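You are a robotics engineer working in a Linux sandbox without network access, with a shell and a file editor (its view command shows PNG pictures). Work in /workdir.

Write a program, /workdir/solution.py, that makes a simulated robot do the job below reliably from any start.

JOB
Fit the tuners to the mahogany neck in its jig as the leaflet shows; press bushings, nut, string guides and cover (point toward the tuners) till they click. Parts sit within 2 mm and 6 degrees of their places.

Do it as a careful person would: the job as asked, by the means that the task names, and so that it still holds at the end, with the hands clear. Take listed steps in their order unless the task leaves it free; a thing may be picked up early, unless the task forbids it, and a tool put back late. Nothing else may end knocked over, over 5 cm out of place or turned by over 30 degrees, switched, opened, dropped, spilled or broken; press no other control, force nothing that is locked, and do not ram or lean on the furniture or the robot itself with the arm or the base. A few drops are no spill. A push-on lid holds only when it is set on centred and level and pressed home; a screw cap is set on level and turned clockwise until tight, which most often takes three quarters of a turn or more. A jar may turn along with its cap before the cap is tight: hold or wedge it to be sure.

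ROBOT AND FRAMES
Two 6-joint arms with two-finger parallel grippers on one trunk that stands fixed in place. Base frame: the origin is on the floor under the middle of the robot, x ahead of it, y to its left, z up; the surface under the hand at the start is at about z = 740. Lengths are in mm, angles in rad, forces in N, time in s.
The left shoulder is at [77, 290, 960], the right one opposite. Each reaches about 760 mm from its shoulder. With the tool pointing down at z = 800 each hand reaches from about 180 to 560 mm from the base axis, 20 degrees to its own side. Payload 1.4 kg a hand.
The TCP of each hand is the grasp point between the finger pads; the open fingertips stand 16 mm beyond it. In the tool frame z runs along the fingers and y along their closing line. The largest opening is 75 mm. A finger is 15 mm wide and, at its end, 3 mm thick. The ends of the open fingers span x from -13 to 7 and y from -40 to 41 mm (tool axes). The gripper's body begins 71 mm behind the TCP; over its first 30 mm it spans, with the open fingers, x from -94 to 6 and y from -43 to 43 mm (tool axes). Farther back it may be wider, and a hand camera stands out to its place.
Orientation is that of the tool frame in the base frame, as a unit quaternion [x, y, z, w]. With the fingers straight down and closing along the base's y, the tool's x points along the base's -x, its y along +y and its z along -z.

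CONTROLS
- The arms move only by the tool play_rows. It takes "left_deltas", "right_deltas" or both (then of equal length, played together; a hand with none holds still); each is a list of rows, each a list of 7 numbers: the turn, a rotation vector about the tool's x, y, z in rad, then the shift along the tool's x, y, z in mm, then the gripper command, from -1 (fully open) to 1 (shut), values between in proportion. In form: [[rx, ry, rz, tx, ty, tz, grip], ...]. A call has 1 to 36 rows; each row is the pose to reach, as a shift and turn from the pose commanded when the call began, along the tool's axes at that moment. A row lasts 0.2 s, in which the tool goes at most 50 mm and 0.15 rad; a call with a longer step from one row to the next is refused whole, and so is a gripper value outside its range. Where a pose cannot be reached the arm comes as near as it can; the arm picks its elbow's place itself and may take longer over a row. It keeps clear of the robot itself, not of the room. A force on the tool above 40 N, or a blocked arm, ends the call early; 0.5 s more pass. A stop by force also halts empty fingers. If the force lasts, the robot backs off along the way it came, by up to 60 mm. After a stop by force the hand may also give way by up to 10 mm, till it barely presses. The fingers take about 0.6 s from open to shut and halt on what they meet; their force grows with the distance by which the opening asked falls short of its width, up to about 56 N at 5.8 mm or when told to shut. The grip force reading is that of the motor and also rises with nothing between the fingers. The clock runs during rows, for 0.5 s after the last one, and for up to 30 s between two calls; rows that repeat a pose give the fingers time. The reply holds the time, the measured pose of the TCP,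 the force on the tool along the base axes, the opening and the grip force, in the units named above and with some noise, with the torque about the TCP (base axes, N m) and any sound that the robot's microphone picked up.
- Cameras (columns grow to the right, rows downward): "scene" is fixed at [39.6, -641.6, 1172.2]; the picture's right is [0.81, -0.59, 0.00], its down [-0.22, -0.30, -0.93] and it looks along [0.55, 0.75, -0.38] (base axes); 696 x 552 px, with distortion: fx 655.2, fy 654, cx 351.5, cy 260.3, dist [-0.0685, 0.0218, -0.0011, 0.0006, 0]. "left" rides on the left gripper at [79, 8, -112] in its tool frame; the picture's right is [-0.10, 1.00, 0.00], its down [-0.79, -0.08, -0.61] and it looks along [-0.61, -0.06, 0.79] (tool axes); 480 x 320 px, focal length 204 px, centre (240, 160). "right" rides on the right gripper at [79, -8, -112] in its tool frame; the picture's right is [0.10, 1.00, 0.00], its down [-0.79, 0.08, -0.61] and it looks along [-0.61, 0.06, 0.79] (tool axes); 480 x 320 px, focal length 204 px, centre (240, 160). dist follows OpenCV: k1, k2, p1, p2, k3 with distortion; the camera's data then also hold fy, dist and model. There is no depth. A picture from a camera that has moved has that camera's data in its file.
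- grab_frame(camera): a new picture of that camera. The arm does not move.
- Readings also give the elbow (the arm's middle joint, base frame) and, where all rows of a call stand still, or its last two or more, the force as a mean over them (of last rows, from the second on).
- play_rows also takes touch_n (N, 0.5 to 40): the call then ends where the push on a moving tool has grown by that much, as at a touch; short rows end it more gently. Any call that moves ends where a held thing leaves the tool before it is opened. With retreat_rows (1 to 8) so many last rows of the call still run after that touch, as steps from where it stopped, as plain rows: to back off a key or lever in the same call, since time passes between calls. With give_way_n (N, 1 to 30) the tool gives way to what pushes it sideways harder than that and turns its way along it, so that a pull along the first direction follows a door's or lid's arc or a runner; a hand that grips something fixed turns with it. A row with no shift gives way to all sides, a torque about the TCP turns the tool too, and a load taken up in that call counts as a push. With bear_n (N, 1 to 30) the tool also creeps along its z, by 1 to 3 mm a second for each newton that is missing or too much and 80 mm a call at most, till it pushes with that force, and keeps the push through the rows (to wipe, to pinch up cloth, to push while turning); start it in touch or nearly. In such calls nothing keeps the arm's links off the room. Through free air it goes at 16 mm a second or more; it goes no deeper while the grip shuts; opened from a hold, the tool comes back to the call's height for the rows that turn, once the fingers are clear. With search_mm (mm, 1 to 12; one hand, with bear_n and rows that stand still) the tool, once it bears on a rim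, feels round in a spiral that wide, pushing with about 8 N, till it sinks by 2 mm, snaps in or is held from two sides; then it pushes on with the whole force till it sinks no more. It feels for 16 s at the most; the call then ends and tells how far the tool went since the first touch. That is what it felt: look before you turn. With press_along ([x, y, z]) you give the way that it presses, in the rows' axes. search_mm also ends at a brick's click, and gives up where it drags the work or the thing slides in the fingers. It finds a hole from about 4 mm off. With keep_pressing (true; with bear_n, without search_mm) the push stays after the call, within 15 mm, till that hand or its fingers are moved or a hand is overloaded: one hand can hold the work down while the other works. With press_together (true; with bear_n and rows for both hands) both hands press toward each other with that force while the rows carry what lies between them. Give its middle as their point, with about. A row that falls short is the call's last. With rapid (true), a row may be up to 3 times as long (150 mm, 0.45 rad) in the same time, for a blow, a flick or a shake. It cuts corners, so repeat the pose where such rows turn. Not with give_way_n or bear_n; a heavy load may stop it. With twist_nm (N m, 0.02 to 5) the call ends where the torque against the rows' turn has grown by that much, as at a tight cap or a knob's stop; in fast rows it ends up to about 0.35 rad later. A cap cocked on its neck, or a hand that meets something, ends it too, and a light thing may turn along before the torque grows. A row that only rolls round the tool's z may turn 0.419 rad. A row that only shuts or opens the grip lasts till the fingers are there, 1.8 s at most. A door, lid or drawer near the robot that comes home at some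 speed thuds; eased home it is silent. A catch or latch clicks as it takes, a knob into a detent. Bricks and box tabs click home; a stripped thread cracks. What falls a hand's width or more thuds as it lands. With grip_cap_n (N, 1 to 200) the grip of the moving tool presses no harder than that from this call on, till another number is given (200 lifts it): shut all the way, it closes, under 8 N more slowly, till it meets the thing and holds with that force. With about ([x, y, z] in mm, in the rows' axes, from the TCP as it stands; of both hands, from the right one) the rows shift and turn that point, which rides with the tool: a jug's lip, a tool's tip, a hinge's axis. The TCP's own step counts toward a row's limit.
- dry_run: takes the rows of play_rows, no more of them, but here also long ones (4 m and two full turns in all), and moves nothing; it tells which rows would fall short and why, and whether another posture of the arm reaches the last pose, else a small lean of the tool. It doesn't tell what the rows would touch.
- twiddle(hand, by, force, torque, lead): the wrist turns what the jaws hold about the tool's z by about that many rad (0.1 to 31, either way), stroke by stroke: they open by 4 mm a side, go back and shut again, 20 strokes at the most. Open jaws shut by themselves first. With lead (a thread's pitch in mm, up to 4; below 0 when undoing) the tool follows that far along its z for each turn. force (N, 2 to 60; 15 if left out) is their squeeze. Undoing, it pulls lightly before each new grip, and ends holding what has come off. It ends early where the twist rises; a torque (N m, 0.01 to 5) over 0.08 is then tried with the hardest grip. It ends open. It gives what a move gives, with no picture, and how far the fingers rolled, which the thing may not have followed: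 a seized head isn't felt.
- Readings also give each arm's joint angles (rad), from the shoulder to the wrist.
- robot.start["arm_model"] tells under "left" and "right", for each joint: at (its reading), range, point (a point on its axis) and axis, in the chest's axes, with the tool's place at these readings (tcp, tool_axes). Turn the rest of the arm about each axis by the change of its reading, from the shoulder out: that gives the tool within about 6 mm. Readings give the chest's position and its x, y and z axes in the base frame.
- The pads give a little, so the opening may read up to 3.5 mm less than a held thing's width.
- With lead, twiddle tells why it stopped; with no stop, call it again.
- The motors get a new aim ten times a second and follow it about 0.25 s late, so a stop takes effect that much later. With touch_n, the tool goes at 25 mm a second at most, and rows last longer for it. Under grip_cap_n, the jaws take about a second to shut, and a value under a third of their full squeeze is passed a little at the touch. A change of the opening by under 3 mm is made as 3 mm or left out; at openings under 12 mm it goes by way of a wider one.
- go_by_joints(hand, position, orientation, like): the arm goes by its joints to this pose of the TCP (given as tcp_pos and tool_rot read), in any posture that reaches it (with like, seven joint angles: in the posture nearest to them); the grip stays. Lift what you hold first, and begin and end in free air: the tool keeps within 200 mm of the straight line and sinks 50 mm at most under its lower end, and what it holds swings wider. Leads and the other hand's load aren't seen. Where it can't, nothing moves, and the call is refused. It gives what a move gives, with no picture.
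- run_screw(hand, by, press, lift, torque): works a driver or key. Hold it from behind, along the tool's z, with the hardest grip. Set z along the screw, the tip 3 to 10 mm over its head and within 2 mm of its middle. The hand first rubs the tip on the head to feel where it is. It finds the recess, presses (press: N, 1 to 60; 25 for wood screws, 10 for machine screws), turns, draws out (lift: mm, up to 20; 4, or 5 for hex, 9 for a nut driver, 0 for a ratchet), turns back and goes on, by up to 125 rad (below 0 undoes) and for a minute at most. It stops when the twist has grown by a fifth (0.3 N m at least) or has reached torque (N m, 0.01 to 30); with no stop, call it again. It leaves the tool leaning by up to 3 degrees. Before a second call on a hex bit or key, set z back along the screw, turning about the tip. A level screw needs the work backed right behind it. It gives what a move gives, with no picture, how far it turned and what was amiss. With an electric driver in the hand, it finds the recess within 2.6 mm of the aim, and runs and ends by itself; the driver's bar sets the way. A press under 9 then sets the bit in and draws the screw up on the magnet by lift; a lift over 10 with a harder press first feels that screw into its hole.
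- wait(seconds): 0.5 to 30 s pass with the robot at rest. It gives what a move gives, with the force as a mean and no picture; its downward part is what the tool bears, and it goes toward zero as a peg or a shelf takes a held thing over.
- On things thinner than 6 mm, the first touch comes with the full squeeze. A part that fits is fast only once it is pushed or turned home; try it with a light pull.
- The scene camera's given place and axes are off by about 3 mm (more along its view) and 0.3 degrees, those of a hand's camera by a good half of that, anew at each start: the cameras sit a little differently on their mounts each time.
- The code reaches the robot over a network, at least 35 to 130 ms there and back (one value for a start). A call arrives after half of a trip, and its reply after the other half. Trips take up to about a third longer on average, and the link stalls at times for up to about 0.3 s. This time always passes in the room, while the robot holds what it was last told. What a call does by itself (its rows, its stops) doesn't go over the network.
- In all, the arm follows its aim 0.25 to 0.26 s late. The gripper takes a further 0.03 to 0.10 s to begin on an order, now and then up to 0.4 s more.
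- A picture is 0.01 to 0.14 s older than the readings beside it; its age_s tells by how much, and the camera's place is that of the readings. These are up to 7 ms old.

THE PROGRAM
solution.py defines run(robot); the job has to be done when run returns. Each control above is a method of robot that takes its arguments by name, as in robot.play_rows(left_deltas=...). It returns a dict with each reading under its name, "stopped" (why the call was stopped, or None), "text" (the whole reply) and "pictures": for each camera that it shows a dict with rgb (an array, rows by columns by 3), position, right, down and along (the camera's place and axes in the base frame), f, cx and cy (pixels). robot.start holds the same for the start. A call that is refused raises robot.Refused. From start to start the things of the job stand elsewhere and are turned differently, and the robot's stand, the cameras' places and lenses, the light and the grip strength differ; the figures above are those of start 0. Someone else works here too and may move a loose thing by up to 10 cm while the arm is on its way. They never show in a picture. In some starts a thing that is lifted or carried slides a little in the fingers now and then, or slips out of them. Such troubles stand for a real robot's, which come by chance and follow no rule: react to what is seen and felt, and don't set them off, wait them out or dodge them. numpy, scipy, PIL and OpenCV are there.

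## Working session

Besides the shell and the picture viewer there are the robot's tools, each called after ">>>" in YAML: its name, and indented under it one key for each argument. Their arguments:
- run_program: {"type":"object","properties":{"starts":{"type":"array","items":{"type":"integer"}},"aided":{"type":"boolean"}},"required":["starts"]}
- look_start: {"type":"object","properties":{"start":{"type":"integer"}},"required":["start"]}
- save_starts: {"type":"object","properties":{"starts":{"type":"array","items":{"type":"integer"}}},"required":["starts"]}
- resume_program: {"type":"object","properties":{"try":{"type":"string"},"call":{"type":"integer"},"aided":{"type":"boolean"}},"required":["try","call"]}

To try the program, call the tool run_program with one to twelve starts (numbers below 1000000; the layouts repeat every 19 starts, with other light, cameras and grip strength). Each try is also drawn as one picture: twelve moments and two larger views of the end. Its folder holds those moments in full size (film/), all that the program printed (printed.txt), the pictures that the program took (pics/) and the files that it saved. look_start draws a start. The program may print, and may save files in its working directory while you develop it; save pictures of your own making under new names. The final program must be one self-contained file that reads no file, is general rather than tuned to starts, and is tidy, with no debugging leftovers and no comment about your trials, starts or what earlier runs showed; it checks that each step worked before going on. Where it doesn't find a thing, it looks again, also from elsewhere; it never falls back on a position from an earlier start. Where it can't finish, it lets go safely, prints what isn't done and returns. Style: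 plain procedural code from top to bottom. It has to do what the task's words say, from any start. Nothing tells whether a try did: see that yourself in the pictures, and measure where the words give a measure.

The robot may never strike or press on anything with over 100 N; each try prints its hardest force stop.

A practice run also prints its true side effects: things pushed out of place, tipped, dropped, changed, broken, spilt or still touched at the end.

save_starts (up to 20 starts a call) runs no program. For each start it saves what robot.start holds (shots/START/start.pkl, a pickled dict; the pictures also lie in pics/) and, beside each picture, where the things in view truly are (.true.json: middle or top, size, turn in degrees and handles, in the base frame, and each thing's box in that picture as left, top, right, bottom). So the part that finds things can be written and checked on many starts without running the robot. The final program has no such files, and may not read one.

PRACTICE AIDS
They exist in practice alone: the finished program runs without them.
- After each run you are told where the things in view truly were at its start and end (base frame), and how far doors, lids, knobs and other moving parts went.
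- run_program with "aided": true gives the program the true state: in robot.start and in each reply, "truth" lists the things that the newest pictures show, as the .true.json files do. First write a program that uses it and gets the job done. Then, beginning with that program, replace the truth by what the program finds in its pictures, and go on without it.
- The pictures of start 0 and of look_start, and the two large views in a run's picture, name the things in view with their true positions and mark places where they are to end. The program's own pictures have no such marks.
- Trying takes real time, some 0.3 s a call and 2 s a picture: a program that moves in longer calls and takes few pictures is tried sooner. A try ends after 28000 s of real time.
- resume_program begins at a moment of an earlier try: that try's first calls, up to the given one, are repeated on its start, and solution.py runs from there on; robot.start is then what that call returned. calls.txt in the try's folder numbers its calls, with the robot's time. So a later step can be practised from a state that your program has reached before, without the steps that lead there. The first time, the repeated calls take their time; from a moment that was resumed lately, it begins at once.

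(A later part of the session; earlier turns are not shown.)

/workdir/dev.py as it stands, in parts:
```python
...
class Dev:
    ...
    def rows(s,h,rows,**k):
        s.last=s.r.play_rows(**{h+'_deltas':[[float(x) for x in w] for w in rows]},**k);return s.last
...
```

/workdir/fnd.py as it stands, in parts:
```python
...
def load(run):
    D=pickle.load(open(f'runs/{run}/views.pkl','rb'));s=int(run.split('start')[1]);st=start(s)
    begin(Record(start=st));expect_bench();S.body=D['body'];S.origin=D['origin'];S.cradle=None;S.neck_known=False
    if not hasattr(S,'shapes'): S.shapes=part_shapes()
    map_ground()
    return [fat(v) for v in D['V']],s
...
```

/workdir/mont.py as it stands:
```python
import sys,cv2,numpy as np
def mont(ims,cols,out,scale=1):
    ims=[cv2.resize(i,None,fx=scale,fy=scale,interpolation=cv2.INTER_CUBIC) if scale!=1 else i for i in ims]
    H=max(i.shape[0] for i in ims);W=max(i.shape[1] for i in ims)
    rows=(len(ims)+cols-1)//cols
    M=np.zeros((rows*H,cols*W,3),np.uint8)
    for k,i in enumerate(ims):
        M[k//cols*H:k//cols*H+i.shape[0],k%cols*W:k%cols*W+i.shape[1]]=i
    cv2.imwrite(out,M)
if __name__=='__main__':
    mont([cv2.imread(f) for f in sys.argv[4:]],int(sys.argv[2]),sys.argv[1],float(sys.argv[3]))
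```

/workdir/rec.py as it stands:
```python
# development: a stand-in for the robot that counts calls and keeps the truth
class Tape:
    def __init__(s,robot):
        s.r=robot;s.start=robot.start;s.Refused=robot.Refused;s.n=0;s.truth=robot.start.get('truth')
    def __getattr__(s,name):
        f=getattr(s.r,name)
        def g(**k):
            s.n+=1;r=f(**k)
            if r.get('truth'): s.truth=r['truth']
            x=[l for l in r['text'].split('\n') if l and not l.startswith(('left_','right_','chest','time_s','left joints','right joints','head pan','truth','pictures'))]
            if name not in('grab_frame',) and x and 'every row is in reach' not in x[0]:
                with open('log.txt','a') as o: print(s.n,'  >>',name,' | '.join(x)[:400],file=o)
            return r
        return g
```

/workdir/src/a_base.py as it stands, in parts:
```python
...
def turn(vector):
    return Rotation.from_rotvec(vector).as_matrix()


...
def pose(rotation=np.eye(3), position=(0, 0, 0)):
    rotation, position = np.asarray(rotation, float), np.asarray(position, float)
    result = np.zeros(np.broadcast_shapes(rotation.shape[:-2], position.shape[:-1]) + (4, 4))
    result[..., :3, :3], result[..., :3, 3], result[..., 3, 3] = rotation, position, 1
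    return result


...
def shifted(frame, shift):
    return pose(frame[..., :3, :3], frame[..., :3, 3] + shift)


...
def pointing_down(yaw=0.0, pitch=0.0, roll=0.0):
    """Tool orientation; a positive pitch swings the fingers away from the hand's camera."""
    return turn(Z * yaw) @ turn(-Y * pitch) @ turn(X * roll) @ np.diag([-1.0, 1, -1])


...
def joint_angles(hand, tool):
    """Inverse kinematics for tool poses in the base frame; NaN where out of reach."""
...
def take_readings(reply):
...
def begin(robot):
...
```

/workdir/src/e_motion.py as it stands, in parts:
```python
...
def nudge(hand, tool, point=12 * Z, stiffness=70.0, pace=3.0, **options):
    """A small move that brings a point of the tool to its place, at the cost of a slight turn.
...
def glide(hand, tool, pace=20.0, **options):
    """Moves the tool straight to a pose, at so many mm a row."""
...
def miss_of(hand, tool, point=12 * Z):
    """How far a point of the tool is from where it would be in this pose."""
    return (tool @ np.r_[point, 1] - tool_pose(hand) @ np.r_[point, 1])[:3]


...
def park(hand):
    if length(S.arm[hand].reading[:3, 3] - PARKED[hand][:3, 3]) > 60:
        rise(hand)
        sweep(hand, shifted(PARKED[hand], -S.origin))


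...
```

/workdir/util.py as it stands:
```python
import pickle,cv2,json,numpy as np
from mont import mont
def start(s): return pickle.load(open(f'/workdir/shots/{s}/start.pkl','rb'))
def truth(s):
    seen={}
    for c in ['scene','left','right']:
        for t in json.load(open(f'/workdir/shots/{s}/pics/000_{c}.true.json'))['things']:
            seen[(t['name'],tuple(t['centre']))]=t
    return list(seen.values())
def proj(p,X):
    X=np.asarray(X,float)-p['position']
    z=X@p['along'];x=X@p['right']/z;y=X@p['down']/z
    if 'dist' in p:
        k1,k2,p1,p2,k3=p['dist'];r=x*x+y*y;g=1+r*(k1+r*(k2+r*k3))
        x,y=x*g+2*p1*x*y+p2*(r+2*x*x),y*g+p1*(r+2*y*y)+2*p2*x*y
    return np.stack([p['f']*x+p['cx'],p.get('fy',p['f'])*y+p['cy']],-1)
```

```bash
cd /workdir; for s in 0 9; do awk '/checkpoint name=survey/{p=1} p' runs/015_start$s/log.txt | cut -c1-300 ; done
```

```text
86 checkpoint name=survey
96 inspect views=m288/74%,m364/84% part=<far tuner [  60.4 -116.9  749.1] t0 c0.58 e0.30> found=<far tuner [  59.3 -117.7  749.6] t0 c0.73 e0.41>
96 plan move=hand=right width=5.80 direct=True cost=1.67
101 settle miss=[ 0.7 -0.4  2. ] across=2.50
102 before view=m225/67% part=<far tuner [  59.6 -117.5  749.6] t0 c0.61 e0.40> change=[ 0.3 -0.  -0.5  0.3  0.2  0. ]
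103 settle miss=[ 1.6 -0.5  0.1] across=1.50
104 settle miss=[0.2 0.  0.2] across=1.50
105 settle miss=[ 1.7 -1.5  1.3] across=1.50
106 settle miss=[ 1.1 -0.3  3.1] across=1.50
107 settle miss=[1.7 0.3 1.2] across=1.20
108 settle miss=[-3.3 -0.4 -0.7] across=1.20
109 settle miss=[0.2 0.8 1.3] across=1.20
110 settle miss=[-0.1  2.   1.5] across=1.20
111 shut miss=[ 0.1  0.3 -0.1  0.3 -2.  -1.3] width=4.90
113 held view=m200/60% part=<far tuner [  57.7 -121.6  768.9] t2 c0.44 e0.28> change=[ 4.3 -0.7  2.2 -0.3 -0.4  0.1] gain=0.08 slid=[ 3.2  0.3  3.6 -1.6 -0.1  0.1]
118 settle miss=[0.2 0.3 1.3] across=2
119 held view=m325/70% part=<far tuner [ 19.4  40.1 770.1] t2 c0.00 e0.34> change=[ 4.9 -1.3  2.4 -0.1 -0.4  0.2] gain=0.03 slid=[ 1.7 -2.3  5.2 -1.3  0.2 -0.5]
120 settle miss=[ 1.6 -0.8 -0.2] across=0.60
121 settle miss=[0.3 0.4 1.6] across=0.60
122 settle miss=[0.3 0.4 0.6] across=0.60
123 settle miss=[-2.5 -0.9 -3.4] across=0.60
124 settle miss=[-2.5 -0.9 -3.3] across=0.60
125 settle miss=[-2.6 -1.2 -6. ] across=0.50
126 settle miss=[-4.1 -2.  -5.5] across=0.50
127 settle miss=[-5.8 -2.  -4.6] across=0.50
127 seated off=[5.8 2.  4.6]
129 held view=m329/72% part=<far tuner [ 27.8  41.7 765.7] t1 c-0.03 e0.31> change=[ 4.4 -1.4  2.1 -0.2 -0.4  0.1] gain=0.06 slid=[ 1.5 -2.5  5.2 -1.3  0.2 -0.5]
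130 settle miss=[-2.2 -0.6  1.9] across=0.60
131 settle miss=[2.5 1.8 2.6] across=0.60
132 settle miss=[4.2 3.3 1.4] across=0.60
133 settle miss=[3.6 1.9 1.2] across=0.60
134 settle miss=[2.7 1.5 0.5] across=0.60
135 settle miss=[-3.5 -1.1 -3.1] across=0.60
136 settle miss=[-3.5 -1.5 -2.7] across=0.60
137 settle miss=[-3.7 -2.2 -5.7] across=0.50
138 settle miss=[-3.9 -1.8 -5.4] across=0.50
139 settle miss=[-3.4 -2.1 -4.9] across=0.50
139 seated off=[3.4 2.1 4.9]
141 held view=m321/69% part=<far tuner [ 17.7  39.3 764.9] t0 c0.18 e0.34> change=[ 4.3 -1.2  2.  -0.4 -0.4  0.1] gain=0.07 slid=[ 2.5 -2.   3.8 -1.1 -0.1 -0.2]
142 settle miss=[3.4 0.9 2.5] across=0.60
143 settle miss=[3.1 1.7 2. ] across=0.60
144 settle miss=[-0.9 -0.5 -2.4] across=0.60
145 settle miss=[1.4 0.6 2.3] across=0.60
146 settle miss=[1.5 0.6 2.3] across=0.60
147 settle miss=[ 0.8  0.8 -3.1] across=0.60
148 settle miss=[ 0.5 -0.2 -2. ] across=0.60
149 settle miss=[ 1.   0.1 -3. ] across=0.50
150 settle miss=[ 0.9 -0.5 -0.7] across=0.50
151 settle miss=[ 0.7 -0.3 -0.8] across=0.50
151 seated off=[-0.7  0.3  0.8]
154 after view=m365/77% part=<far tuner [ 21.6  40.5 759.4] t1 c0.33 e0.35> off=[ 0.1 -0.9  1.5  0.6  0.5  0.1]
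154 checkpoint name=None
163 inspect views=m295/74%,m374/80% part=<far tuner [  14.3 -168.3  749.3] t0 c0.71 e0.42> found=<far tuner [  14.2 -168.1  749.2] t0 c0.76 e0.42>
163 plan move=hand=right width=5.80 direct=True cost=1.95
164   >> dry_run right hand would fall short: row 2, 3 (row 2: joint 6 at its end (1 is at the shoulder); short by 33.0 mm and 2.374 rad; another posture of the arm reaches the last pose)
164 setback e=the right arm can't get at the far tuner
87 checkpoint name=survey
98 inspect views=m313/71%,m419/85% part=<far tuner [ -66.2 -122.   749.1] t0 c0.72 e0.41> found=<far tuner [ -66.6 -122.   749.4] t0 c0.72 e0.45>
98 plan move=hand=right width=5.80 direct=False cost=4.04
103 settle miss=[1.2 0.7 1. ] across=2.50
104 before view=m338/93% part=<far tuner [ -66.7 -122.1  749.4] t1 c0.58 e0.40> change=[ 0.3  0.  -0.2 -0.1 -0.1 -0. ]
105 settle miss=[-0.  -0.2 -0.5] across=1.50
106 settle miss=[-0.6  0.5 -0.8] across=1.50
107 settle miss=[-0.4  0.7  1. ] across=1.20
108 settle miss=[-0.8  0.3  1.2] across=1.20
109 settle miss=[0.1 0.5 0.9] across=1.20
110 settle miss=[-0.7 -0.2 -1. ] across=1.20
111 shut miss=[-0.3  0.3 -0.2  0.7  0.4  0.8] width=4.50
113 held view=m338/93% part=<far tuner [ -65.3 -121.8  772.8] t1 c0.68 e0.27> change=[ 0.5  0.   0.3  0.3 -0.2  0. ] gain=0.02 slid=[ 0.4 -1.7  0.6  0.5 -0.1  0.4]
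114   >> dry_run right hand would fall short: row 2, 3 (row 2: joint 6 at its end (1 is at the shoulder); short by 36.0 mm and 2.496 rad; another posture of the arm reaches the last pose)
114 setback e=the far tuner can't be brought to its place in this grip
```

```bash
cd /workdir; cp solution.py exp_tuner.py; cat > solution.py <<'E'
import os;os.environ['OMP_NUM_THREADS']='1';os.environ['OPENBLAS_NUM_THREADS']='1'
import sys;sys.path.insert(0,'/workdir')
import lib
from lib import *
def run(robot):
  begin(robot);S.origin=np.zeros(3);S.state[:]=0;L=[];park('left');cur={}
  p0=lib.play
  def play(hand,rows,**k):
    r=p0(hand,rows,**k);row=rows[-1]
    if 'C' in cur:
        cur['C']=cur['C']@pose(turn(row[:3]),row[3:6]);L.append(dict(C=cur['C'],c=joint_angles(hand,cur['C']),q=S.arm[hand].angles,R=S.arm[hand].reading,lag0=S.arm[hand].lag,rows=rows,T=cur.get('T')))
    return r
  lib.play=play;hand='right';rng=np.random.default_rng(1)
  for pos,yaw,pitch in (((520,20,830),.5,.55),((560,-130,830),.3,.4),((400,-200,830),.3,.1)):
    C=pose(pointing_down(yaw,pitch),pos);cur.pop('C',0)
    take_readings(robot.go_by_joints(hand=hand,position=list(pos),orientation=Rotation.from_matrix(C[:3,:3]).as_quat().tolist()));cur['C']=C
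    for rep in range(4):
        T=shifted(C,np.r_[rng.normal(size=2)*4,0]);cur['T']=None;glide(hand,shifted(T,Z*35));glide(hand,shifted(T,Z*14),8)
        for dz in (7,3,3,3,3,0,0,0):
            cur['T']=shifted(T,Z*dz);nudge(hand,cur['T']);L[-1]['lag']=S.arm[hand].lag;L[-1]['miss']=miss_of(hand,cur['T'])
  pickle.dump(L,open('fr.pkl','wb'))
E
cat > t.py <<'E'
from lib import *
L=pickle.load(open(sorted(glob.glob('runs/*/fr.pkl'))[-1],'rb'))
f=lambda x:' '.join('%3d'%v for v in np.round(x[:5]*1e3))
print(L[0]['q'],L[40]['q'],L[80]['q'])
for a,e in list(zip(L,L[1:]))[:32]+list(zip(L,L[1:]))[40:52]:
    print('c-q',f(e['c']-e['q']),'| lag',f(e.get('lag',e['lag0']*0)),'| dc',f(e['c']-a['c']),'| dq',f(e['q']-a['q']),e.get('miss',np.zeros(0)).round(1))
E
```

```text
(no output)
```

>>> run_program:
  starts: [0]
  aided: true

```text
start 0: the program ran to its end; ended at 125 s after 124 calls; force stops 0; side effects: none; picture: runs/016_start0/film.png
truly, at the start (base frame, mm): mahogany neck middle [605.0, 210.0, 777.0], turned -89.0 degrees; bass side tuner middle [390.0, -178.0, 767.0], turned -9.0 degrees; bass side tuner middle [501.0, -172.0, 767.0], turned 24.0 degrees; bass side tuner middle [565.0, -140.0, 767.0], turned -104.0 degrees; treble side tuner middle [362.0, -264.0, 767.0], turned -27.0 degrees; treble side tuner middle [474.0, -252.0, 767.0], turned -153.0 degrees; treble side tuner middle [578.0, -270.0, 767.0], turned 39.0 degrees; tuner bushing middle [352.0, 190.0, 753.0], turned 86.0 degrees; tuner bushing middle [398.0, 351.0, 744.0], turned 168.0 degrees; tuner bushing middle [396.0, -75.0, 744.0], turned -90.0 degrees; tuner bushing middle [382.0, 43.0, 753.0], turned 158.0 degrees; tuner bushing middle [392.0, 246.0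, 746.0], turned 94.0 degrees; tuner bushing middle [375.0, -12.0, 753.0], turned -56.0 degrees; bone nut middle [395.0, 410.0, 742.0], turned 178.0 degrees; truss rod cover middle [332.0, 259.0, 751.0], turned 0.0 degrees; string guide middle [317.0, 328.0, 744.0], turned 25.0 degrees
truly, at the end (base frame, mm): mahogany neck middle [605.0, 210.0, 777.0], turned -89.0 degrees; bass side tuner middle [390.0, -178.0, 767.0], turned -9.0 degrees; bass side tuner middle [501.0, -172.0, 767.0], turned 24.0 degrees; bass side tuner middle [565.0, -140.0, 767.0], turned -104.0 degrees; treble side tuner middle [362.0, -264.0, 767.0], turned -27.0 degrees; treble side tuner middle [474.0, -252.0, 767.0], turned -153.0 degrees; treble side tuner middle [578.0, -270.0, 767.0], turned 39.0 degrees; tuner bushing middle [352.0, 190.0, 753.0], turned 86.0 degrees; tuner bushing middle [398.0, 351.0, 744.0], turned 168.0 degrees; tuner bushing middle [396.0, -75.0, 744.0], turned -90.0 degrees; tuner bushing middle [382.0, 43.0, 753.0], turned 158.0 degrees; tuner bushing middle [392.0, 246.0, 746.0], turned 94.0 degrees; tuner bushing middle [375.0, -12.0, 753.0], turned -56.0 degrees; bone nut middle [395.0, 410.0, 742.0], turned 178.0 degrees; truss rod cover middle [332.0, 259.0, 751.0], turned 0.0 degrees; string guide middle [317.0, 328.0, 744.0], turned 25.0 degrees
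```

```bash
cd /workdir; python3 t.py
```

```text
[0.62 0.9  1.04 0.64 1.64 0.1 ] [0.34 0.88 1.01 0.85 1.57 0.03] [ 0.27  0.44  1.71  0.88  1.56 -0.02]
c-q  -1  13  11 -10   0 | lag   0   0   0   0   0 | dc -11  42  63 -64 -15 | dq  -5   7  56 -62  -9 []
c-q  -3  14  -1   1  -2 | lag  -4  15   7  -6  -6 | dc  -1  15   5  -9   0 | dq   1  14  17 -20   2 [ 0.7 -0.1  2.8]
c-q  -3  10  -1  -2   0 | lag  -4  15   7  -6  -4 | dc  -1   3   0  -4   0 | dq  -1   7   0   0  -2 [1.  0.7 2.4]
c-q  -3   9 -10   5   1 | lag  -4  14  -7   6  -3 | dc   0   0 -22  17   0 | dq   0   1 -14  10  -1 [-0.3  0.1 -1. ]
c-q  -3  11 -10   5   1 | lag  -4  15  -7   6  -3 | dc   0   3   0   0   0 | dq   0   0   0   0   0 [-0.4  0.2 -0.8]
c-q  -3  13 -10   5  -4 | lag  -4  15  -7   6  -6 | dc   0   1   0   0  -4 | dq   0   0   0   0   1 [-0.2 -0.1 -0.9]
c-q  -4  15  -9   3  -3 | lag  -4  15  -7   4  -5 | dc   0   9  -4   0   0 | dq   1   7  -5   2  -1 [ 0.2 -0.9 -1.1]
c-q  -3  12  -5   3  11 | lag  -3  15  -2   4   6 | dc   0   2   0   0  17 | dq  -1   5  -5   0   3 [-1.2 -0.1 -0.3]
c-q  -4  12  -5   8  -3 | lag  -4  15  -2   6  -6 | dc   0   0   0   5 -15 | dq   1   0   0   0   0 [-0.4 -0.8  0.2]
c-q  -4 -18   4  -1  -3 | lag   0   0   0   0   0 | dc -12 -103  -7  63  -2 | dq -12 -73 -16  73  -2 []
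c-q  -4   5  21 -17  -3 | lag   0   0   0   0   0 | dc   0  49  76 -89   0 | dq   0  26  59 -73   0 []
c-q  -5   6  24 -22  -2 | lag  -4  15   7  -6  -5 | dc  -1   5   8 -16   0 | dq   0   4   5 -11  -1 [-0.1 -0.2 -2.1]
c-q  -3  11  19 -18  -2 | lag  -2  15   7  -6  -5 | dc   0   7  11 -18   0 | dq  -2   3  16 -22   0 [-0.2  0.  -0.4]
c-q  -3  11  20 -19  -4 | lag  -2  15   7  -6  -6 | dc   0   0   1  -2  -2 | dq   0   0   0   0   0 [-0.2  0.1 -0.3]
c-q  -3  11  21 -21  -5 | lag  -2  15   7  -6  -6 | dc   0   0   1  -1  -1 | dq   0   0   0   0   0 [-0.3  0.2  0.1]
c-q  -3  11  10 -12  -1 | lag  -2  15  -4   3  -6 | dc   0   0   0   0  -2 | dq   0   0  11  -9  -6 [0.9 0.4 2.6]
c-q  -2   8   5 -12  -1 | lag  -1  15  -7   3  -6 | dc   0   4  -8   0   0 | dq  -1   7  -2   0   0 [1.  1.4 2.4]
c-q  -2   8  -3  -6  -2 | lag  -1  15  -7   6  -6 | dc   0   0  -7   5  -2 | dq   0  -1   0   0  -1 [0.9 1.4 2.1]
c-q  -2   7  -7  -3  -4 | lag  -1  14  -7   6  -6 | dc   0   0  -6   1  -1 | dq   0   1  -2  -2   1 [0.2 0.6 1.6]
c-q   3 -19 -14   7   7 | lag   0   0   0   0   0 | dc  17 -41 -122 129  25 | dq  12 -15 -115 119  14 []
c-q   1  18   4  -4  -4 | lag   0   0   0   0   0 | dc   0  52  53 -68 -14 | dq   2  15  35 -58  -3 []
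c-q   1  18  -1   0   5 | lag   4  15   7  -6   6 | dc   0  18  11 -13  18 | dq   0  18  17 -16   9 [0.3 0.8 1. ]
c-q   1  15   2  -9  -3 | lag   4  15   7  -6  -6 | dc   0   5   3 -10 -15 | dq   0   8   0  -1  -7 [2.  0.1 2.4]
c-q   1   6   3  -8   8 | lag   4   6  -7  -4   6 | dc   0   0 -20   0  18 | dq   0   9 -21  -2   7 [-3.  -2.5 -0.9]
c-q   1   8   2   6   2 | lag   4   8  -7   6   6 | dc   0   0  -2  27   1 | dq   0  -2  -1  14   7 [-1.6 -0.  -0.8]
c-q   3   6   4   3  -4 | lag   4   6  -5   6  -6 | dc   0   0   0   5 -18 | dq  -2   2  -2   7 -13 [0.7 0.  0.2]
c-q   1   6  12  -7  -3 | lag   2   6   7  -6  -5 | dc   0   1  24 -31   0 | dq   2   0  17 -21  -1 [ 0.5 -1.   0.5]
c-q   1   6  13 -10   6 | lag   2   6   7  -6   6 | dc   0   0   0  -1  17 | dq   0   0  -1   2   8 [-0.1  0.3  1.1]
c-q   1   4  13 -13  -4 | lag   2   4   7  -6  -6 | dc   0   0   0  -2 -15 | dq   0   2   0   0  -5 [ 0.7 -0.3  1.6]
c-q   3 -19 -11   9  -3 | lag   0   0   0   0   0 | dc   7 -90 -26  80   0 | dq   5 -66  -2  59   0 []
c-q  -1  10  12  -8  -5 | lag   0   0   0   0   0 | dc  -1  44  53 -71  -1 | dq   3  15  30 -54   0 []
c-q  -1  12  11 -10   1 | lag   4  15   7  -6   6 | dc   0  13  11 -17  22 | dq   0  11  13 -16  16 [-0.3  1.   0.2]
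c-q  -3  13   6  -6   6 | lag   0   0   0   0   0 | dc -17  55  72 -95  23 | dq -10  26  56 -79   9 []
c-q  -3  14   6  -7  -8 | lag  -4  15   7  -6  -6 | dc   0  11   8 -18 -16 | dq   0  10   8 -17  -2 [-0.1  0.2 -0.7]
c-q  -1  12  12 -12  -4 | lag  -2  15   7  -6  -6 | dc   0   6   8 -13  -1 | dq  -2   7   2  -7  -5 [ 0.  -0.1 -0.1]
c-q  -1  12  12 -13  -4 | lag  -2  15   7  -6  -6 | dc   0   0   0   0   0 | dq   0   0   0   0   0 [ 0.  -0.2 -0.2]
c-q  -1  13  13 -14  -4 | lag  -2  15   7  -6  -6 | dc   0   0   1  -1   0 | dq   0   0   0   0   0 [ 0.  -0.1 -0.1]
c-q  -1   7  13 -15  -4 | lag  -2   9   7  -6  -6 | dc   0   0   0   0   0 | dq   0   6   0   0   0 [ 0.3 -0.1  1.5]
c-q  -1   6  10  -6  -4 | lag  -2   8   7  -6  -6 | dc   0   0   6  -9   0 | dq   0   1   9 -18   0 [-1.1  0.   1.8]
c-q  -1   2   9  -9  -4 | lag  -2   4  -7   6  -6 | dc   0   0 -22  25   0 | dq   0   4 -21  28   0 [ 0.4 -0.5 -1.6]
c-q  -1   2  26 -17   7 | lag  -2   4   7  -6   6 | dc   0   1  20 -22  14 | dq   0   0   3 -14   4 [-2.1  0.1 -0.6]
c-q   3 -30   3   2   3 | lag   0   0   0   0   0 | dc  11 -69 -59 100   4 | dq   7 -37 -35  81   8 []
c-q  -3   8  16 -10  -6 | lag   0   0   0   0   0 | dc  -7  36  55 -71 -16 | dq  -2  -2  42 -58  -7 []
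c-q  -2   6  18 -14  -3 | lag  -1  15   7  -6  -3 | dc   0  18   5 -14   0 | dq  -1  20   2 -11  -3 [-0.1  0.2 -0.6]
```

```bash
cd /workdir; ls; wc -l src/*.py
```

```text
__pycache__
ba0.py
ba1.py
ba2.pkl
ba2.py
ba3.pkl
ba3.py
crops.py
dev.py
dims.py
exp_tuner.py
fing.py
fnd.py
km.pkl
km.py
km2.py
lib.py
mont.py
nk.py
pics
plot.py
rec.py
runs
shots
show.py
simarm.py
solution.py
src
start0
t.py
util.py
v
  210 src/a_base.py
  118 src/b_views.py
  188 src/c_bench.py
  446 src/d_parts.py
  219 src/e_motion.py
   88 src/f_survey.py
  225 src/g_plan.py
  222 src/h_handle.py
   32 src/i_job.py
 1748 total
```

```bash
cd /workdir; cat src/a_base.py src/b_views.py
```

```text
"""Fits tuners, neck, bushings, nut, cover and string guides as the leaflet shows.

Lengths are in mm and angles in rad. Poses are 4 x 4 matrices in the bench frame: the origin lies
on the floor under the middle of the blue nest, y runs along the jig toward the heel, z is up.
"""
import cv2
import numpy as np
from scipy.spatial.transform import Rotation


class Record:
    """A bundle of named values."""

    def __init__(self, **values):
        vars(self).update(values)


S = Record()  # all that the program knows about the robot and the bench
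HANDS = ("left", "right")
SIDE = {"left": 1.0, "right": -1.0}
X, Y, Z = np.eye(3)
DEG = np.pi / 180


class Setback(Exception):
    """A step did not work out and has to be tried afresh."""


# ---------------------------------------------------------------- geometry

def turn(vector):
    return Rotation.from_rotvec(vector).as_matrix()


def turn_of(matrix):
    return Rotation.from_matrix(matrix[..., :3, :3]).as_rotvec()


def pose(rotation=np.eye(3), position=(0, 0, 0)):
    rotation, position = np.asarray(rotation, float), np.asarray(position, float)
    result = np.zeros(np.broadcast_shapes(rotation.shape[:-2], position.shape[:-1]) + (4, 4))
    result[..., :3, :3], result[..., :3, 3], result[..., 3, 3] = rotation, position, 1
    return result


def inverse(frame):
    return np.linalg.inv(frame)


def apply(frame, points):
    return points @ np.swapaxes(frame[..., :3, :3], -1, -2) + frame[..., None, :3, 3]


def shifted(frame, shift):
    return pose(frame[..., :3, :3], frame[..., :3, 3] + shift)


def twisted(frame, twist, centre=None):
    """The frame turned by twist[:3] about the centre and shifted by twist[3:]."""
    centre = frame[:3, 3] if centre is None else centre
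    rotation = turn(twist[:3])
    return pose(rotation @ frame[:3, :3], rotation @ (frame[:3, 3] - centre) + centre + twist[3:])


def twist_between(start, end):
    return np.r_[turn_of(end[:3, :3] @ start[:3, :3].T), end[:3, 3] - start[:3, 3]]


def length(vectors):
    return np.sqrt(np.sum(np.square(vectors), axis=-1))


def unit(vectors):
    return vectors / (length(vectors)[..., None] + 1e-12)


def pointing_down(yaw=0.0, pitch=0.0, roll=0.0):
    """Tool orientation; a positive pitch swings the fingers away from the hand's camera."""
    return turn(Z * yaw) @ turn(-Y * pitch) @ turn(X * roll) @ np.diag([-1.0, 1, -1])


# ---------------------------------------------------------------- arm model

JOINTS = [0, 1, 3, 4, 5, 6]
LOWER = np.array([-2.583, -1.536, 0.035, -1.536, 0.035, -2.059])
UPPER = np.array([3.019, 2.059, 3.054, 1.536, 3.107, 2.059])
WRIST = np.array([-43.0, 0, -167])
UPPER_ARM, FOREARM, WRIST_LINK, ELBOW_BEND = 264.0, 252.2, 73.5, 0.2402


def joint_angles(hand, tool):
    """Inverse kinematics for tool poses in the base frame; NaN where out of reach."""
    side, rotation = SIDE[hand], tool[..., :3, :3]
    wrist = tool[..., :3, 3] + rotation @ WRIST - [60, 300 * side, 960]
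    azimuth = np.arctan2(wrist[..., 1], wrist[..., 0])
    out = np.stack([np.cos(azimuth), np.sin(azimuth), 0 * azimuth], -1)
    across = np.stack([-out[..., 1], out[..., 0], 0 * azimuth], -1)
    fingers = rotation[..., 2]
    dip = np.arctan2(np.sum(fingers * out, -1), fingers[..., 2]) % (2 * np.pi)
    swing = np.pi / 2 + side * np.arcsin(np.clip(np.sum(fingers * across, -1), -1, 1))
    axis = -np.cos(dip)[..., None] * out + np.sin(dip)[..., None] * Z
    roll = np.arctan2(np.sum(axis * rotation[..., 1], -1), -np.sum(axis * rotation[..., 0], -1))
    radius = np.hypot(wrist[..., 0], wrist[..., 1]) - 20 - WRIST_LINK * np.sin(dip)
    height = wrist[..., 2] - WRIST_LINK * np.cos(dip)
    cosine = (radius**2 + height**2 - UPPER_ARM**2 - FOREARM**2) / (2 * UPPER_ARM * FOREARM)
    bend = np.arccos(np.where(abs(cosine) < 1, cosine, np.nan))
    lift = np.arctan2(radius, height) - np.arctan2(FOREARM * np.sin(bend), UPPER_ARM + FOREARM * np.cos(bend))
    elbow = bend + ELBOW_BEND
    return np.stack([-side * azimuth, lift, elbow, dip - lift - elbow, swing, -side * roll], -1)


def joint_axes(hand, angles):
    """The axis of each joint, a point on each axis, and the tool's pose, in the base frame."""
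    model, frame = S.arm[hand].model, np.eye(4)
    axes, points = unit(np.array(model["axis"])[JOINTS]), np.array(model["point"])[JOINTS] + 960 * Z
    for k, rotation in enumerate(turn(axes * (angles - np.array(model["at"])[JOINTS])[:, None])):
        step = pose(rotation, points[k] - rotation @ points[k])
        axes[k], points[k] = frame[:3, :3] @ axes[k], frame[:3, :3] @ points[k] + frame[:3, 3]
        frame = frame @ step
    rest = pose(turn(turn_of(np.transpose(model["tool_axes"]))), model["tcp"] + 960 * Z)
    return axes, points, frame @ rest


# The readings differ from the truth by joint offsets, sag, backlash, the camera's mount, the arm's
# foot and a remainder that changes with posture. A Kalman filter holds these for both arms, along
# with the errors in the poses of the bodies whose edges serve as landmarks.
REMAINDER = np.array([0.002] * 3 + [0.45] * 3)
ARM_MEAN = np.r_[np.zeros(6), [0.0007, 0.001, 0.009, 0.017], [-0.0026] + [-0.0007] * 5, np.zeros(6),
                 [0, -0.012, 0, 0, 0, 0], np.zeros(6)]
ARM_SPREAD = np.r_[[0.012] * 3 + [0.04] * 3, [0.001, 0.001, 0.006, 0.01], [0.001] * 6,
                   [0.004] * 3 + [2.0] * 3, [0.008] * 3 + [6.0] * 3, REMAINDER]
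ARM_STATE = {"left": slice(0, 34), "right": slice(34, 68)}
BODY_STATE = {"strip": slice(68, 74), "board": slice(74, 80), "neck": slice(80, 86)}
STATE_SIZE = 86


def error_modes(hand, reading, angles, slack):
    """How each of the arm's errors turns and shifts the tool, as twists about the read TCP."""
    axes, points, _ = joint_axes(hand, angles)
    rotation, centre = reading[:3, :3], reading[:3, 3]
    joints = np.c_[axes, np.cross(axes, centre - points)].T
    wrist = centre + rotation @ WRIST
    places = np.array([(points[1] + points[2]) / 2, (points[2] + points[3]) / 2, (points[3] + wrist) / 2,
                       wrist + 20 * rotation[:, 2], centre + rotation @ [-35, 0, -90]])
    weights = -9.81e-3 * np.outer([1.2, 1.0, 0.45, 0.4, 0.7], Z)
    torques = [np.cross(places[k - 1:] - points[k], weights[k - 1:]).sum(0) @ axes[k] for k in range(1, 5)]
    foot = np.eye(6)
    foot[3:, :3] = np.cross(np.eye(3), centre - points[0]).T
    return np.c_[joints, joints[:, 1:5] * torques, joints * slack, np.kron(np.eye(2), rotation), foot, np.eye(6)]


def true_camera(hand, reading, angles, slack):
    """Where the hand's camera is in the bench frame when the arm reads like this."""
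    twist = error_modes(hand, reading, angles, slack) @ S.state[ARM_STATE[hand]]
    return shifted(twisted(reading @ S.arm[hand].mount, twist, reading[:3, 3]), -S.origin)


def tool_pose(hand):
    arm = S.arm[hand]
    return true_camera(hand, arm.reading, arm.angles, arm.slack) @ arm.tool_in_camera


def reading_for(hand, tool):
    """What the arm has to read for its tool to be truly at this pose."""
    arm, reading = S.arm[hand], shifted(tool, S.origin)
    for _ in range(3):
        angles = joint_angles(hand, reading)
        angles = np.where(np.isnan(angles), arm.angles, angles)
        slack = np.clip(arm.slack + (angles - arm.angles) / 0.003, -1, 1)
        reading = reading @ inverse(true_camera(hand, reading, angles, slack) @ arm.tool_in_camera) @ tool
    return reading


def loosen(hand, amount):
    """Forgets this share of the remainder in the arm's error."""
    part = slice(ARM_STATE[hand].stop - 6, ARM_STATE[hand].stop)
    keep = np.sqrt(max(1 - amount, 0))
    S.state[part] *= keep
    S.spread[part] *= keep
    S.spread[:, part] *= keep
    S.spread[part, part] += np.diag(amount * REMAINDER**2)


def take_readings(reply):
    for hand, arm in S.arm.items():
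        angles = np.array(reply[hand + "_joint angles"])[JOINTS]
        change = angles - arm.angles
        arm.slack = np.clip(arm.slack + np.where(abs(change) > 0.0015, change, 0) / 0.003, -1, 1)
        if abs(change).max() > 0.0015:
            loosen(hand, 1 - 0.93 * np.exp(-length(change) / 0.3))
        arm.angles = angles
        arm.reading = pose(Rotation.from_quat(reply[hand + "_tool_rot"]).as_matrix(), reply[hand + "_tcp_pos"])
        arm.width = reply[hand + "_grip_width"]
        arm.force = np.array(reply[hand + "_ft_force"])
    S.reply = reply


def begin(robot):
    S.robot, S.arm, S.active, S.origin = robot, {}, None, np.array([440.0, -70, 0])
    S.state = np.r_[ARM_MEAN, ARM_MEAN, np.zeros(18)]
    S.spread = np.diag(np.r_[ARM_SPREAD, ARM_SPREAD, np.ones(18)] ** 2)
    S.body = {}
    for hand in HANDS:
        side = SIDE[hand]
        along, right = np.array([-0.609, -0.061 * side, 0.791]), np.array([-0.0998 * side, 0.995, 0])
        mount = pose(turn(turn_of(np.c_[right, np.cross(along, right), along])), [79, 8 * side, -112])
        S.arm[hand] = Record(model=robot.start["arm_model"][hand], mount=mount, tool_in_camera=inverse(mount),
                             angles=np.array(robot.start[hand + "_joint angles"])[JOINTS], slack=np.zeros(6),
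                             lag=np.zeros(6), grip=-1.0, held=None, mat=None, pictures=0)
    take_readings(robot.start)


# ---------------------------------------------------------------- pictures

FOCAL, CENTRE, PICTURE = 204.0, np.array([239.5, 159.5]), (320, 480)

# One finger in the tool frame, with y counted from its inner face: the outline that the camera
# sees, and its cross sections as (z, least x, greatest x, thickness).
FINGER_OUTLINE = np.array([[5.95, 18.35, -37.6], [5.83, 7.42, -11.29], [5.59, 2.69, 16.1], [5.82, 0, 15.15],
                           [-4.89, 0, 15.77], [-18.24, 0, 0.51], [-32.94, 0, -23.04]])
FINGER_SECTIONS = np.array([[16, -5, 6, 2.8], [0, -17, 6, 5.5], [-11, -28, 6, 7.4], [-30, -50, 6, 15],
                            [-45, -80, 6, 21], [-60, -94, 6, 24], [-72, -94, 6, 24]])
GRIPPER_BODY = np.array([[135, 222], [200, 216], [280, 216], [345, 222], [385, 240], [385, 320], [95, 320], [95, 240]])


def project(camera, points):
    """Pixel positions and depths of points."""
    local = (points - camera[:3, 3]) @ camera[:3, :3]
    return local[..., :2] * (FOCAL / np.maximum(local[..., 2:], 1)) + CENTRE, local[..., 2]


def rays(camera, pixels):
    local = np.concatenate([(pixels - CENTRE) / FOCAL, np.ones_like(pixels[..., :1])], -1)
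    return unit(local @ camera[:3, :3].T)


def on_level(camera, pixels, height):
    """Where the rays through these pixels meet a level plane."""
    direction = rays(camera, np.asarray(pixels, float))
    return camera[:3, 3] + direction * ((height - camera[2, 3]) / np.minimum(direction[..., 2:], -1e-3))


def sample(image, pixels, how=cv2.INTER_LINEAR):
    flat = pixels.reshape(-1, 2).astype(np.float32)
    grid = np.zeros((len(flat) // 2048 + 1, min(len(flat) + 1, 2048), 2), np.float32)
    grid.reshape(-1, 2)[:len(flat)] = flat
    values = cv2.remap(image, grid, None, how, borderMode=cv2.BORDER_REPLICATE)
    return values.reshape((-1,) + image.shape[2:])[:len(flat)].reshape(pixels.shape[:-1] + image.shape[2:])


def edge_geometry(camera, points, tangents):
    """Pixels of edge points, the edge's normals there, and the pixels per mm across the edge."""
    pixels, depth = project(camera, points)
    offset = (pixels - CENTRE) / FOCAL
    local = tangents @ camera[:3, :3]
    along = unit(local[..., :2] - offset * local[..., 2:])
    normals = np.stack([-along[..., 1], along[..., 0]], -1)
    gain = np.concatenate([normals, -np.sum(normals * offset, -1, keepdims=True)], -1) @ camera[:3, :3].T
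    return pixels, normals, gain * (FOCAL / np.maximum(depth, 1))[..., None], depth


def best_peaks(strength, merit, steps):
    """For each row, the place of the peak in strength that has most merit, and that merit."""
    peak = np.zeros(strength.shape, bool)
    peak[:, 1:-1] = (strength[:, 1:-1] >= strength[:, :-2]) & (strength[:, 1:-1] > strength[:, 2:])
    merit = np.where(peak, merit, 0)
    rows, index = np.arange(len(merit)), np.clip(merit.argmax(1), 1, len(steps) - 2)
    before, top, after = (strength[rows, index + k] for k in (-1, 0, 1))
    between = np.clip((before - after) / np.minimum(before - 2 * top + after, -1e-6), -1, 1)
    return steps[index] + between * (steps[1] - steps[0]) / 2, merit[rows, index]


def gripper_mask(hand):
    arm, mask = S.arm[hand], np.zeros(PICTURE, np.uint8)
    corners = np.array([[[x, y, z] for x in (low, high) for y in (0, thick)] for z, low, high, thick in FINGER_SECTIONS])
    for side in (1, -1):
        pixels = project(inverse(arm.tool_in_camera), (corners + Y * arm.width / 2) * [1, side, 1])[0]
        for k in range(len(pixels) - 1):
            hull = cv2.convexHull(np.round(pixels[k:k + 2].reshape(-1, 2) * 16).astype(np.int32))
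            cv2.fillConvexPoly(mask, hull, 1, shift=4)
    cv2.fillPoly(mask, [GRIPPER_BODY], 1)
    mask = cv2.dilate(mask, cv2.getStructuringElement(cv2.MORPH_ELLIPSE, (5, 5)))
    mask[[0, -1]] = mask[:, [0, -1]] = 1
    return mask


def snap(hand):
    """A picture from a hand's camera, with colours as log ratios against the green mat."""
    arm, picture = S.arm[hand], S.robot.grab_frame(camera=hand)["pictures"][hand]
    given = pose(turn(turn_of(np.c_[picture["right"], picture["down"], picture["along"]])), picture["position"])
    arm.pictures += 1
    arm.mount = twisted(arm.mount, twist_between(arm.mount, inverse(arm.reading) @ given) / arm.pictures)
    arm.reading = given @ inverse(arm.mount)
    rgb = picture["rgb"].astype(np.float32)
    logs = np.log(rgb + 2)
    tone = np.dstack([logs[..., 0] - logs[..., 1], logs[..., 2] - logs[..., 1], logs[..., 1]])
    green = (tone[..., 0] < -0.17) & (tone[..., 1] < 0.0) & (rgb[..., 1] > 35)
    if green.sum() > 2500 or arm.mat is None:
        arm.mat = np.median(tone[green] if green.any() else tone.reshape(-1, 3), 0)
    camera = true_camera(hand, arm.reading, arm.angles, arm.slack)
    return Record(hand=hand, rgb=rgb, tone=tone - arm.mat, mat=arm.mat, mask=gripper_mask(hand), camera=camera, matches=0)


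def fit_fingers(hand, shots):
    """Finds the tool's pose in the camera's frame from the fingers' outline at several openings."""
    arm, steps = S.arm[hand], np.arange(-8, 8.1, 0.5)
    points, tangents = np.concatenate([
        [np.linspace(start, end, count + 2)[1:-1], np.tile(unit(end - start), (count, 1))]
        for start, end, count in zip(FINGER_OUTLINE, FINGER_OUTLINE[1:], (8, 8, 1, 3, 7, 5))], 1)
    prior, twist = np.diag(1 / np.array([0.002] * 3 + [1.6] * 3) ** 2), np.zeros(6)
    for reach in (6, 4, 2.5, 1.5, 1.5):
        camera, normal, pull, count = twisted(arm.mount, twist), prior.copy(), -prior @ twist, 0
        for view, width in shots:
            for side in (1, -1):
                edge = (points + Y * width / 2) * [1, side, 1]
                pixels, normals, gain, _ = edge_geometry(camera, edge, tangents * [side, 1, side])
                profile = sample(view.rgb.mean(2), pixels[:, None] + normals[:, None] * steps[:, None], cv2.INTER_CUBIC)
                rise = np.roll(profile, -1, 1) - np.roll(profile, 1, 1)
                error, merit = best_peaks(rise, rise * (abs(steps) < reach), steps)
                weight = (merit > 10) / (max(reach / 5, 0.25) ** 2 + error**2)
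                slopes = -np.c_[np.cross(edge - camera[:3, 3], gain), gain]
                normal += slopes.T * weight @ slopes
                pull += slopes.T @ (weight * error)
                count += np.sum((merit > 10) & (abs(error) < 0.5))
        twist += np.linalg.solve(normal, pull)
    if count < 25 * len(shots):
        raise Setback(f"the {hand} fingers don't stand out in the picture")
    arm.tool_in_camera = inverse(twisted(arm.mount, twist))
```

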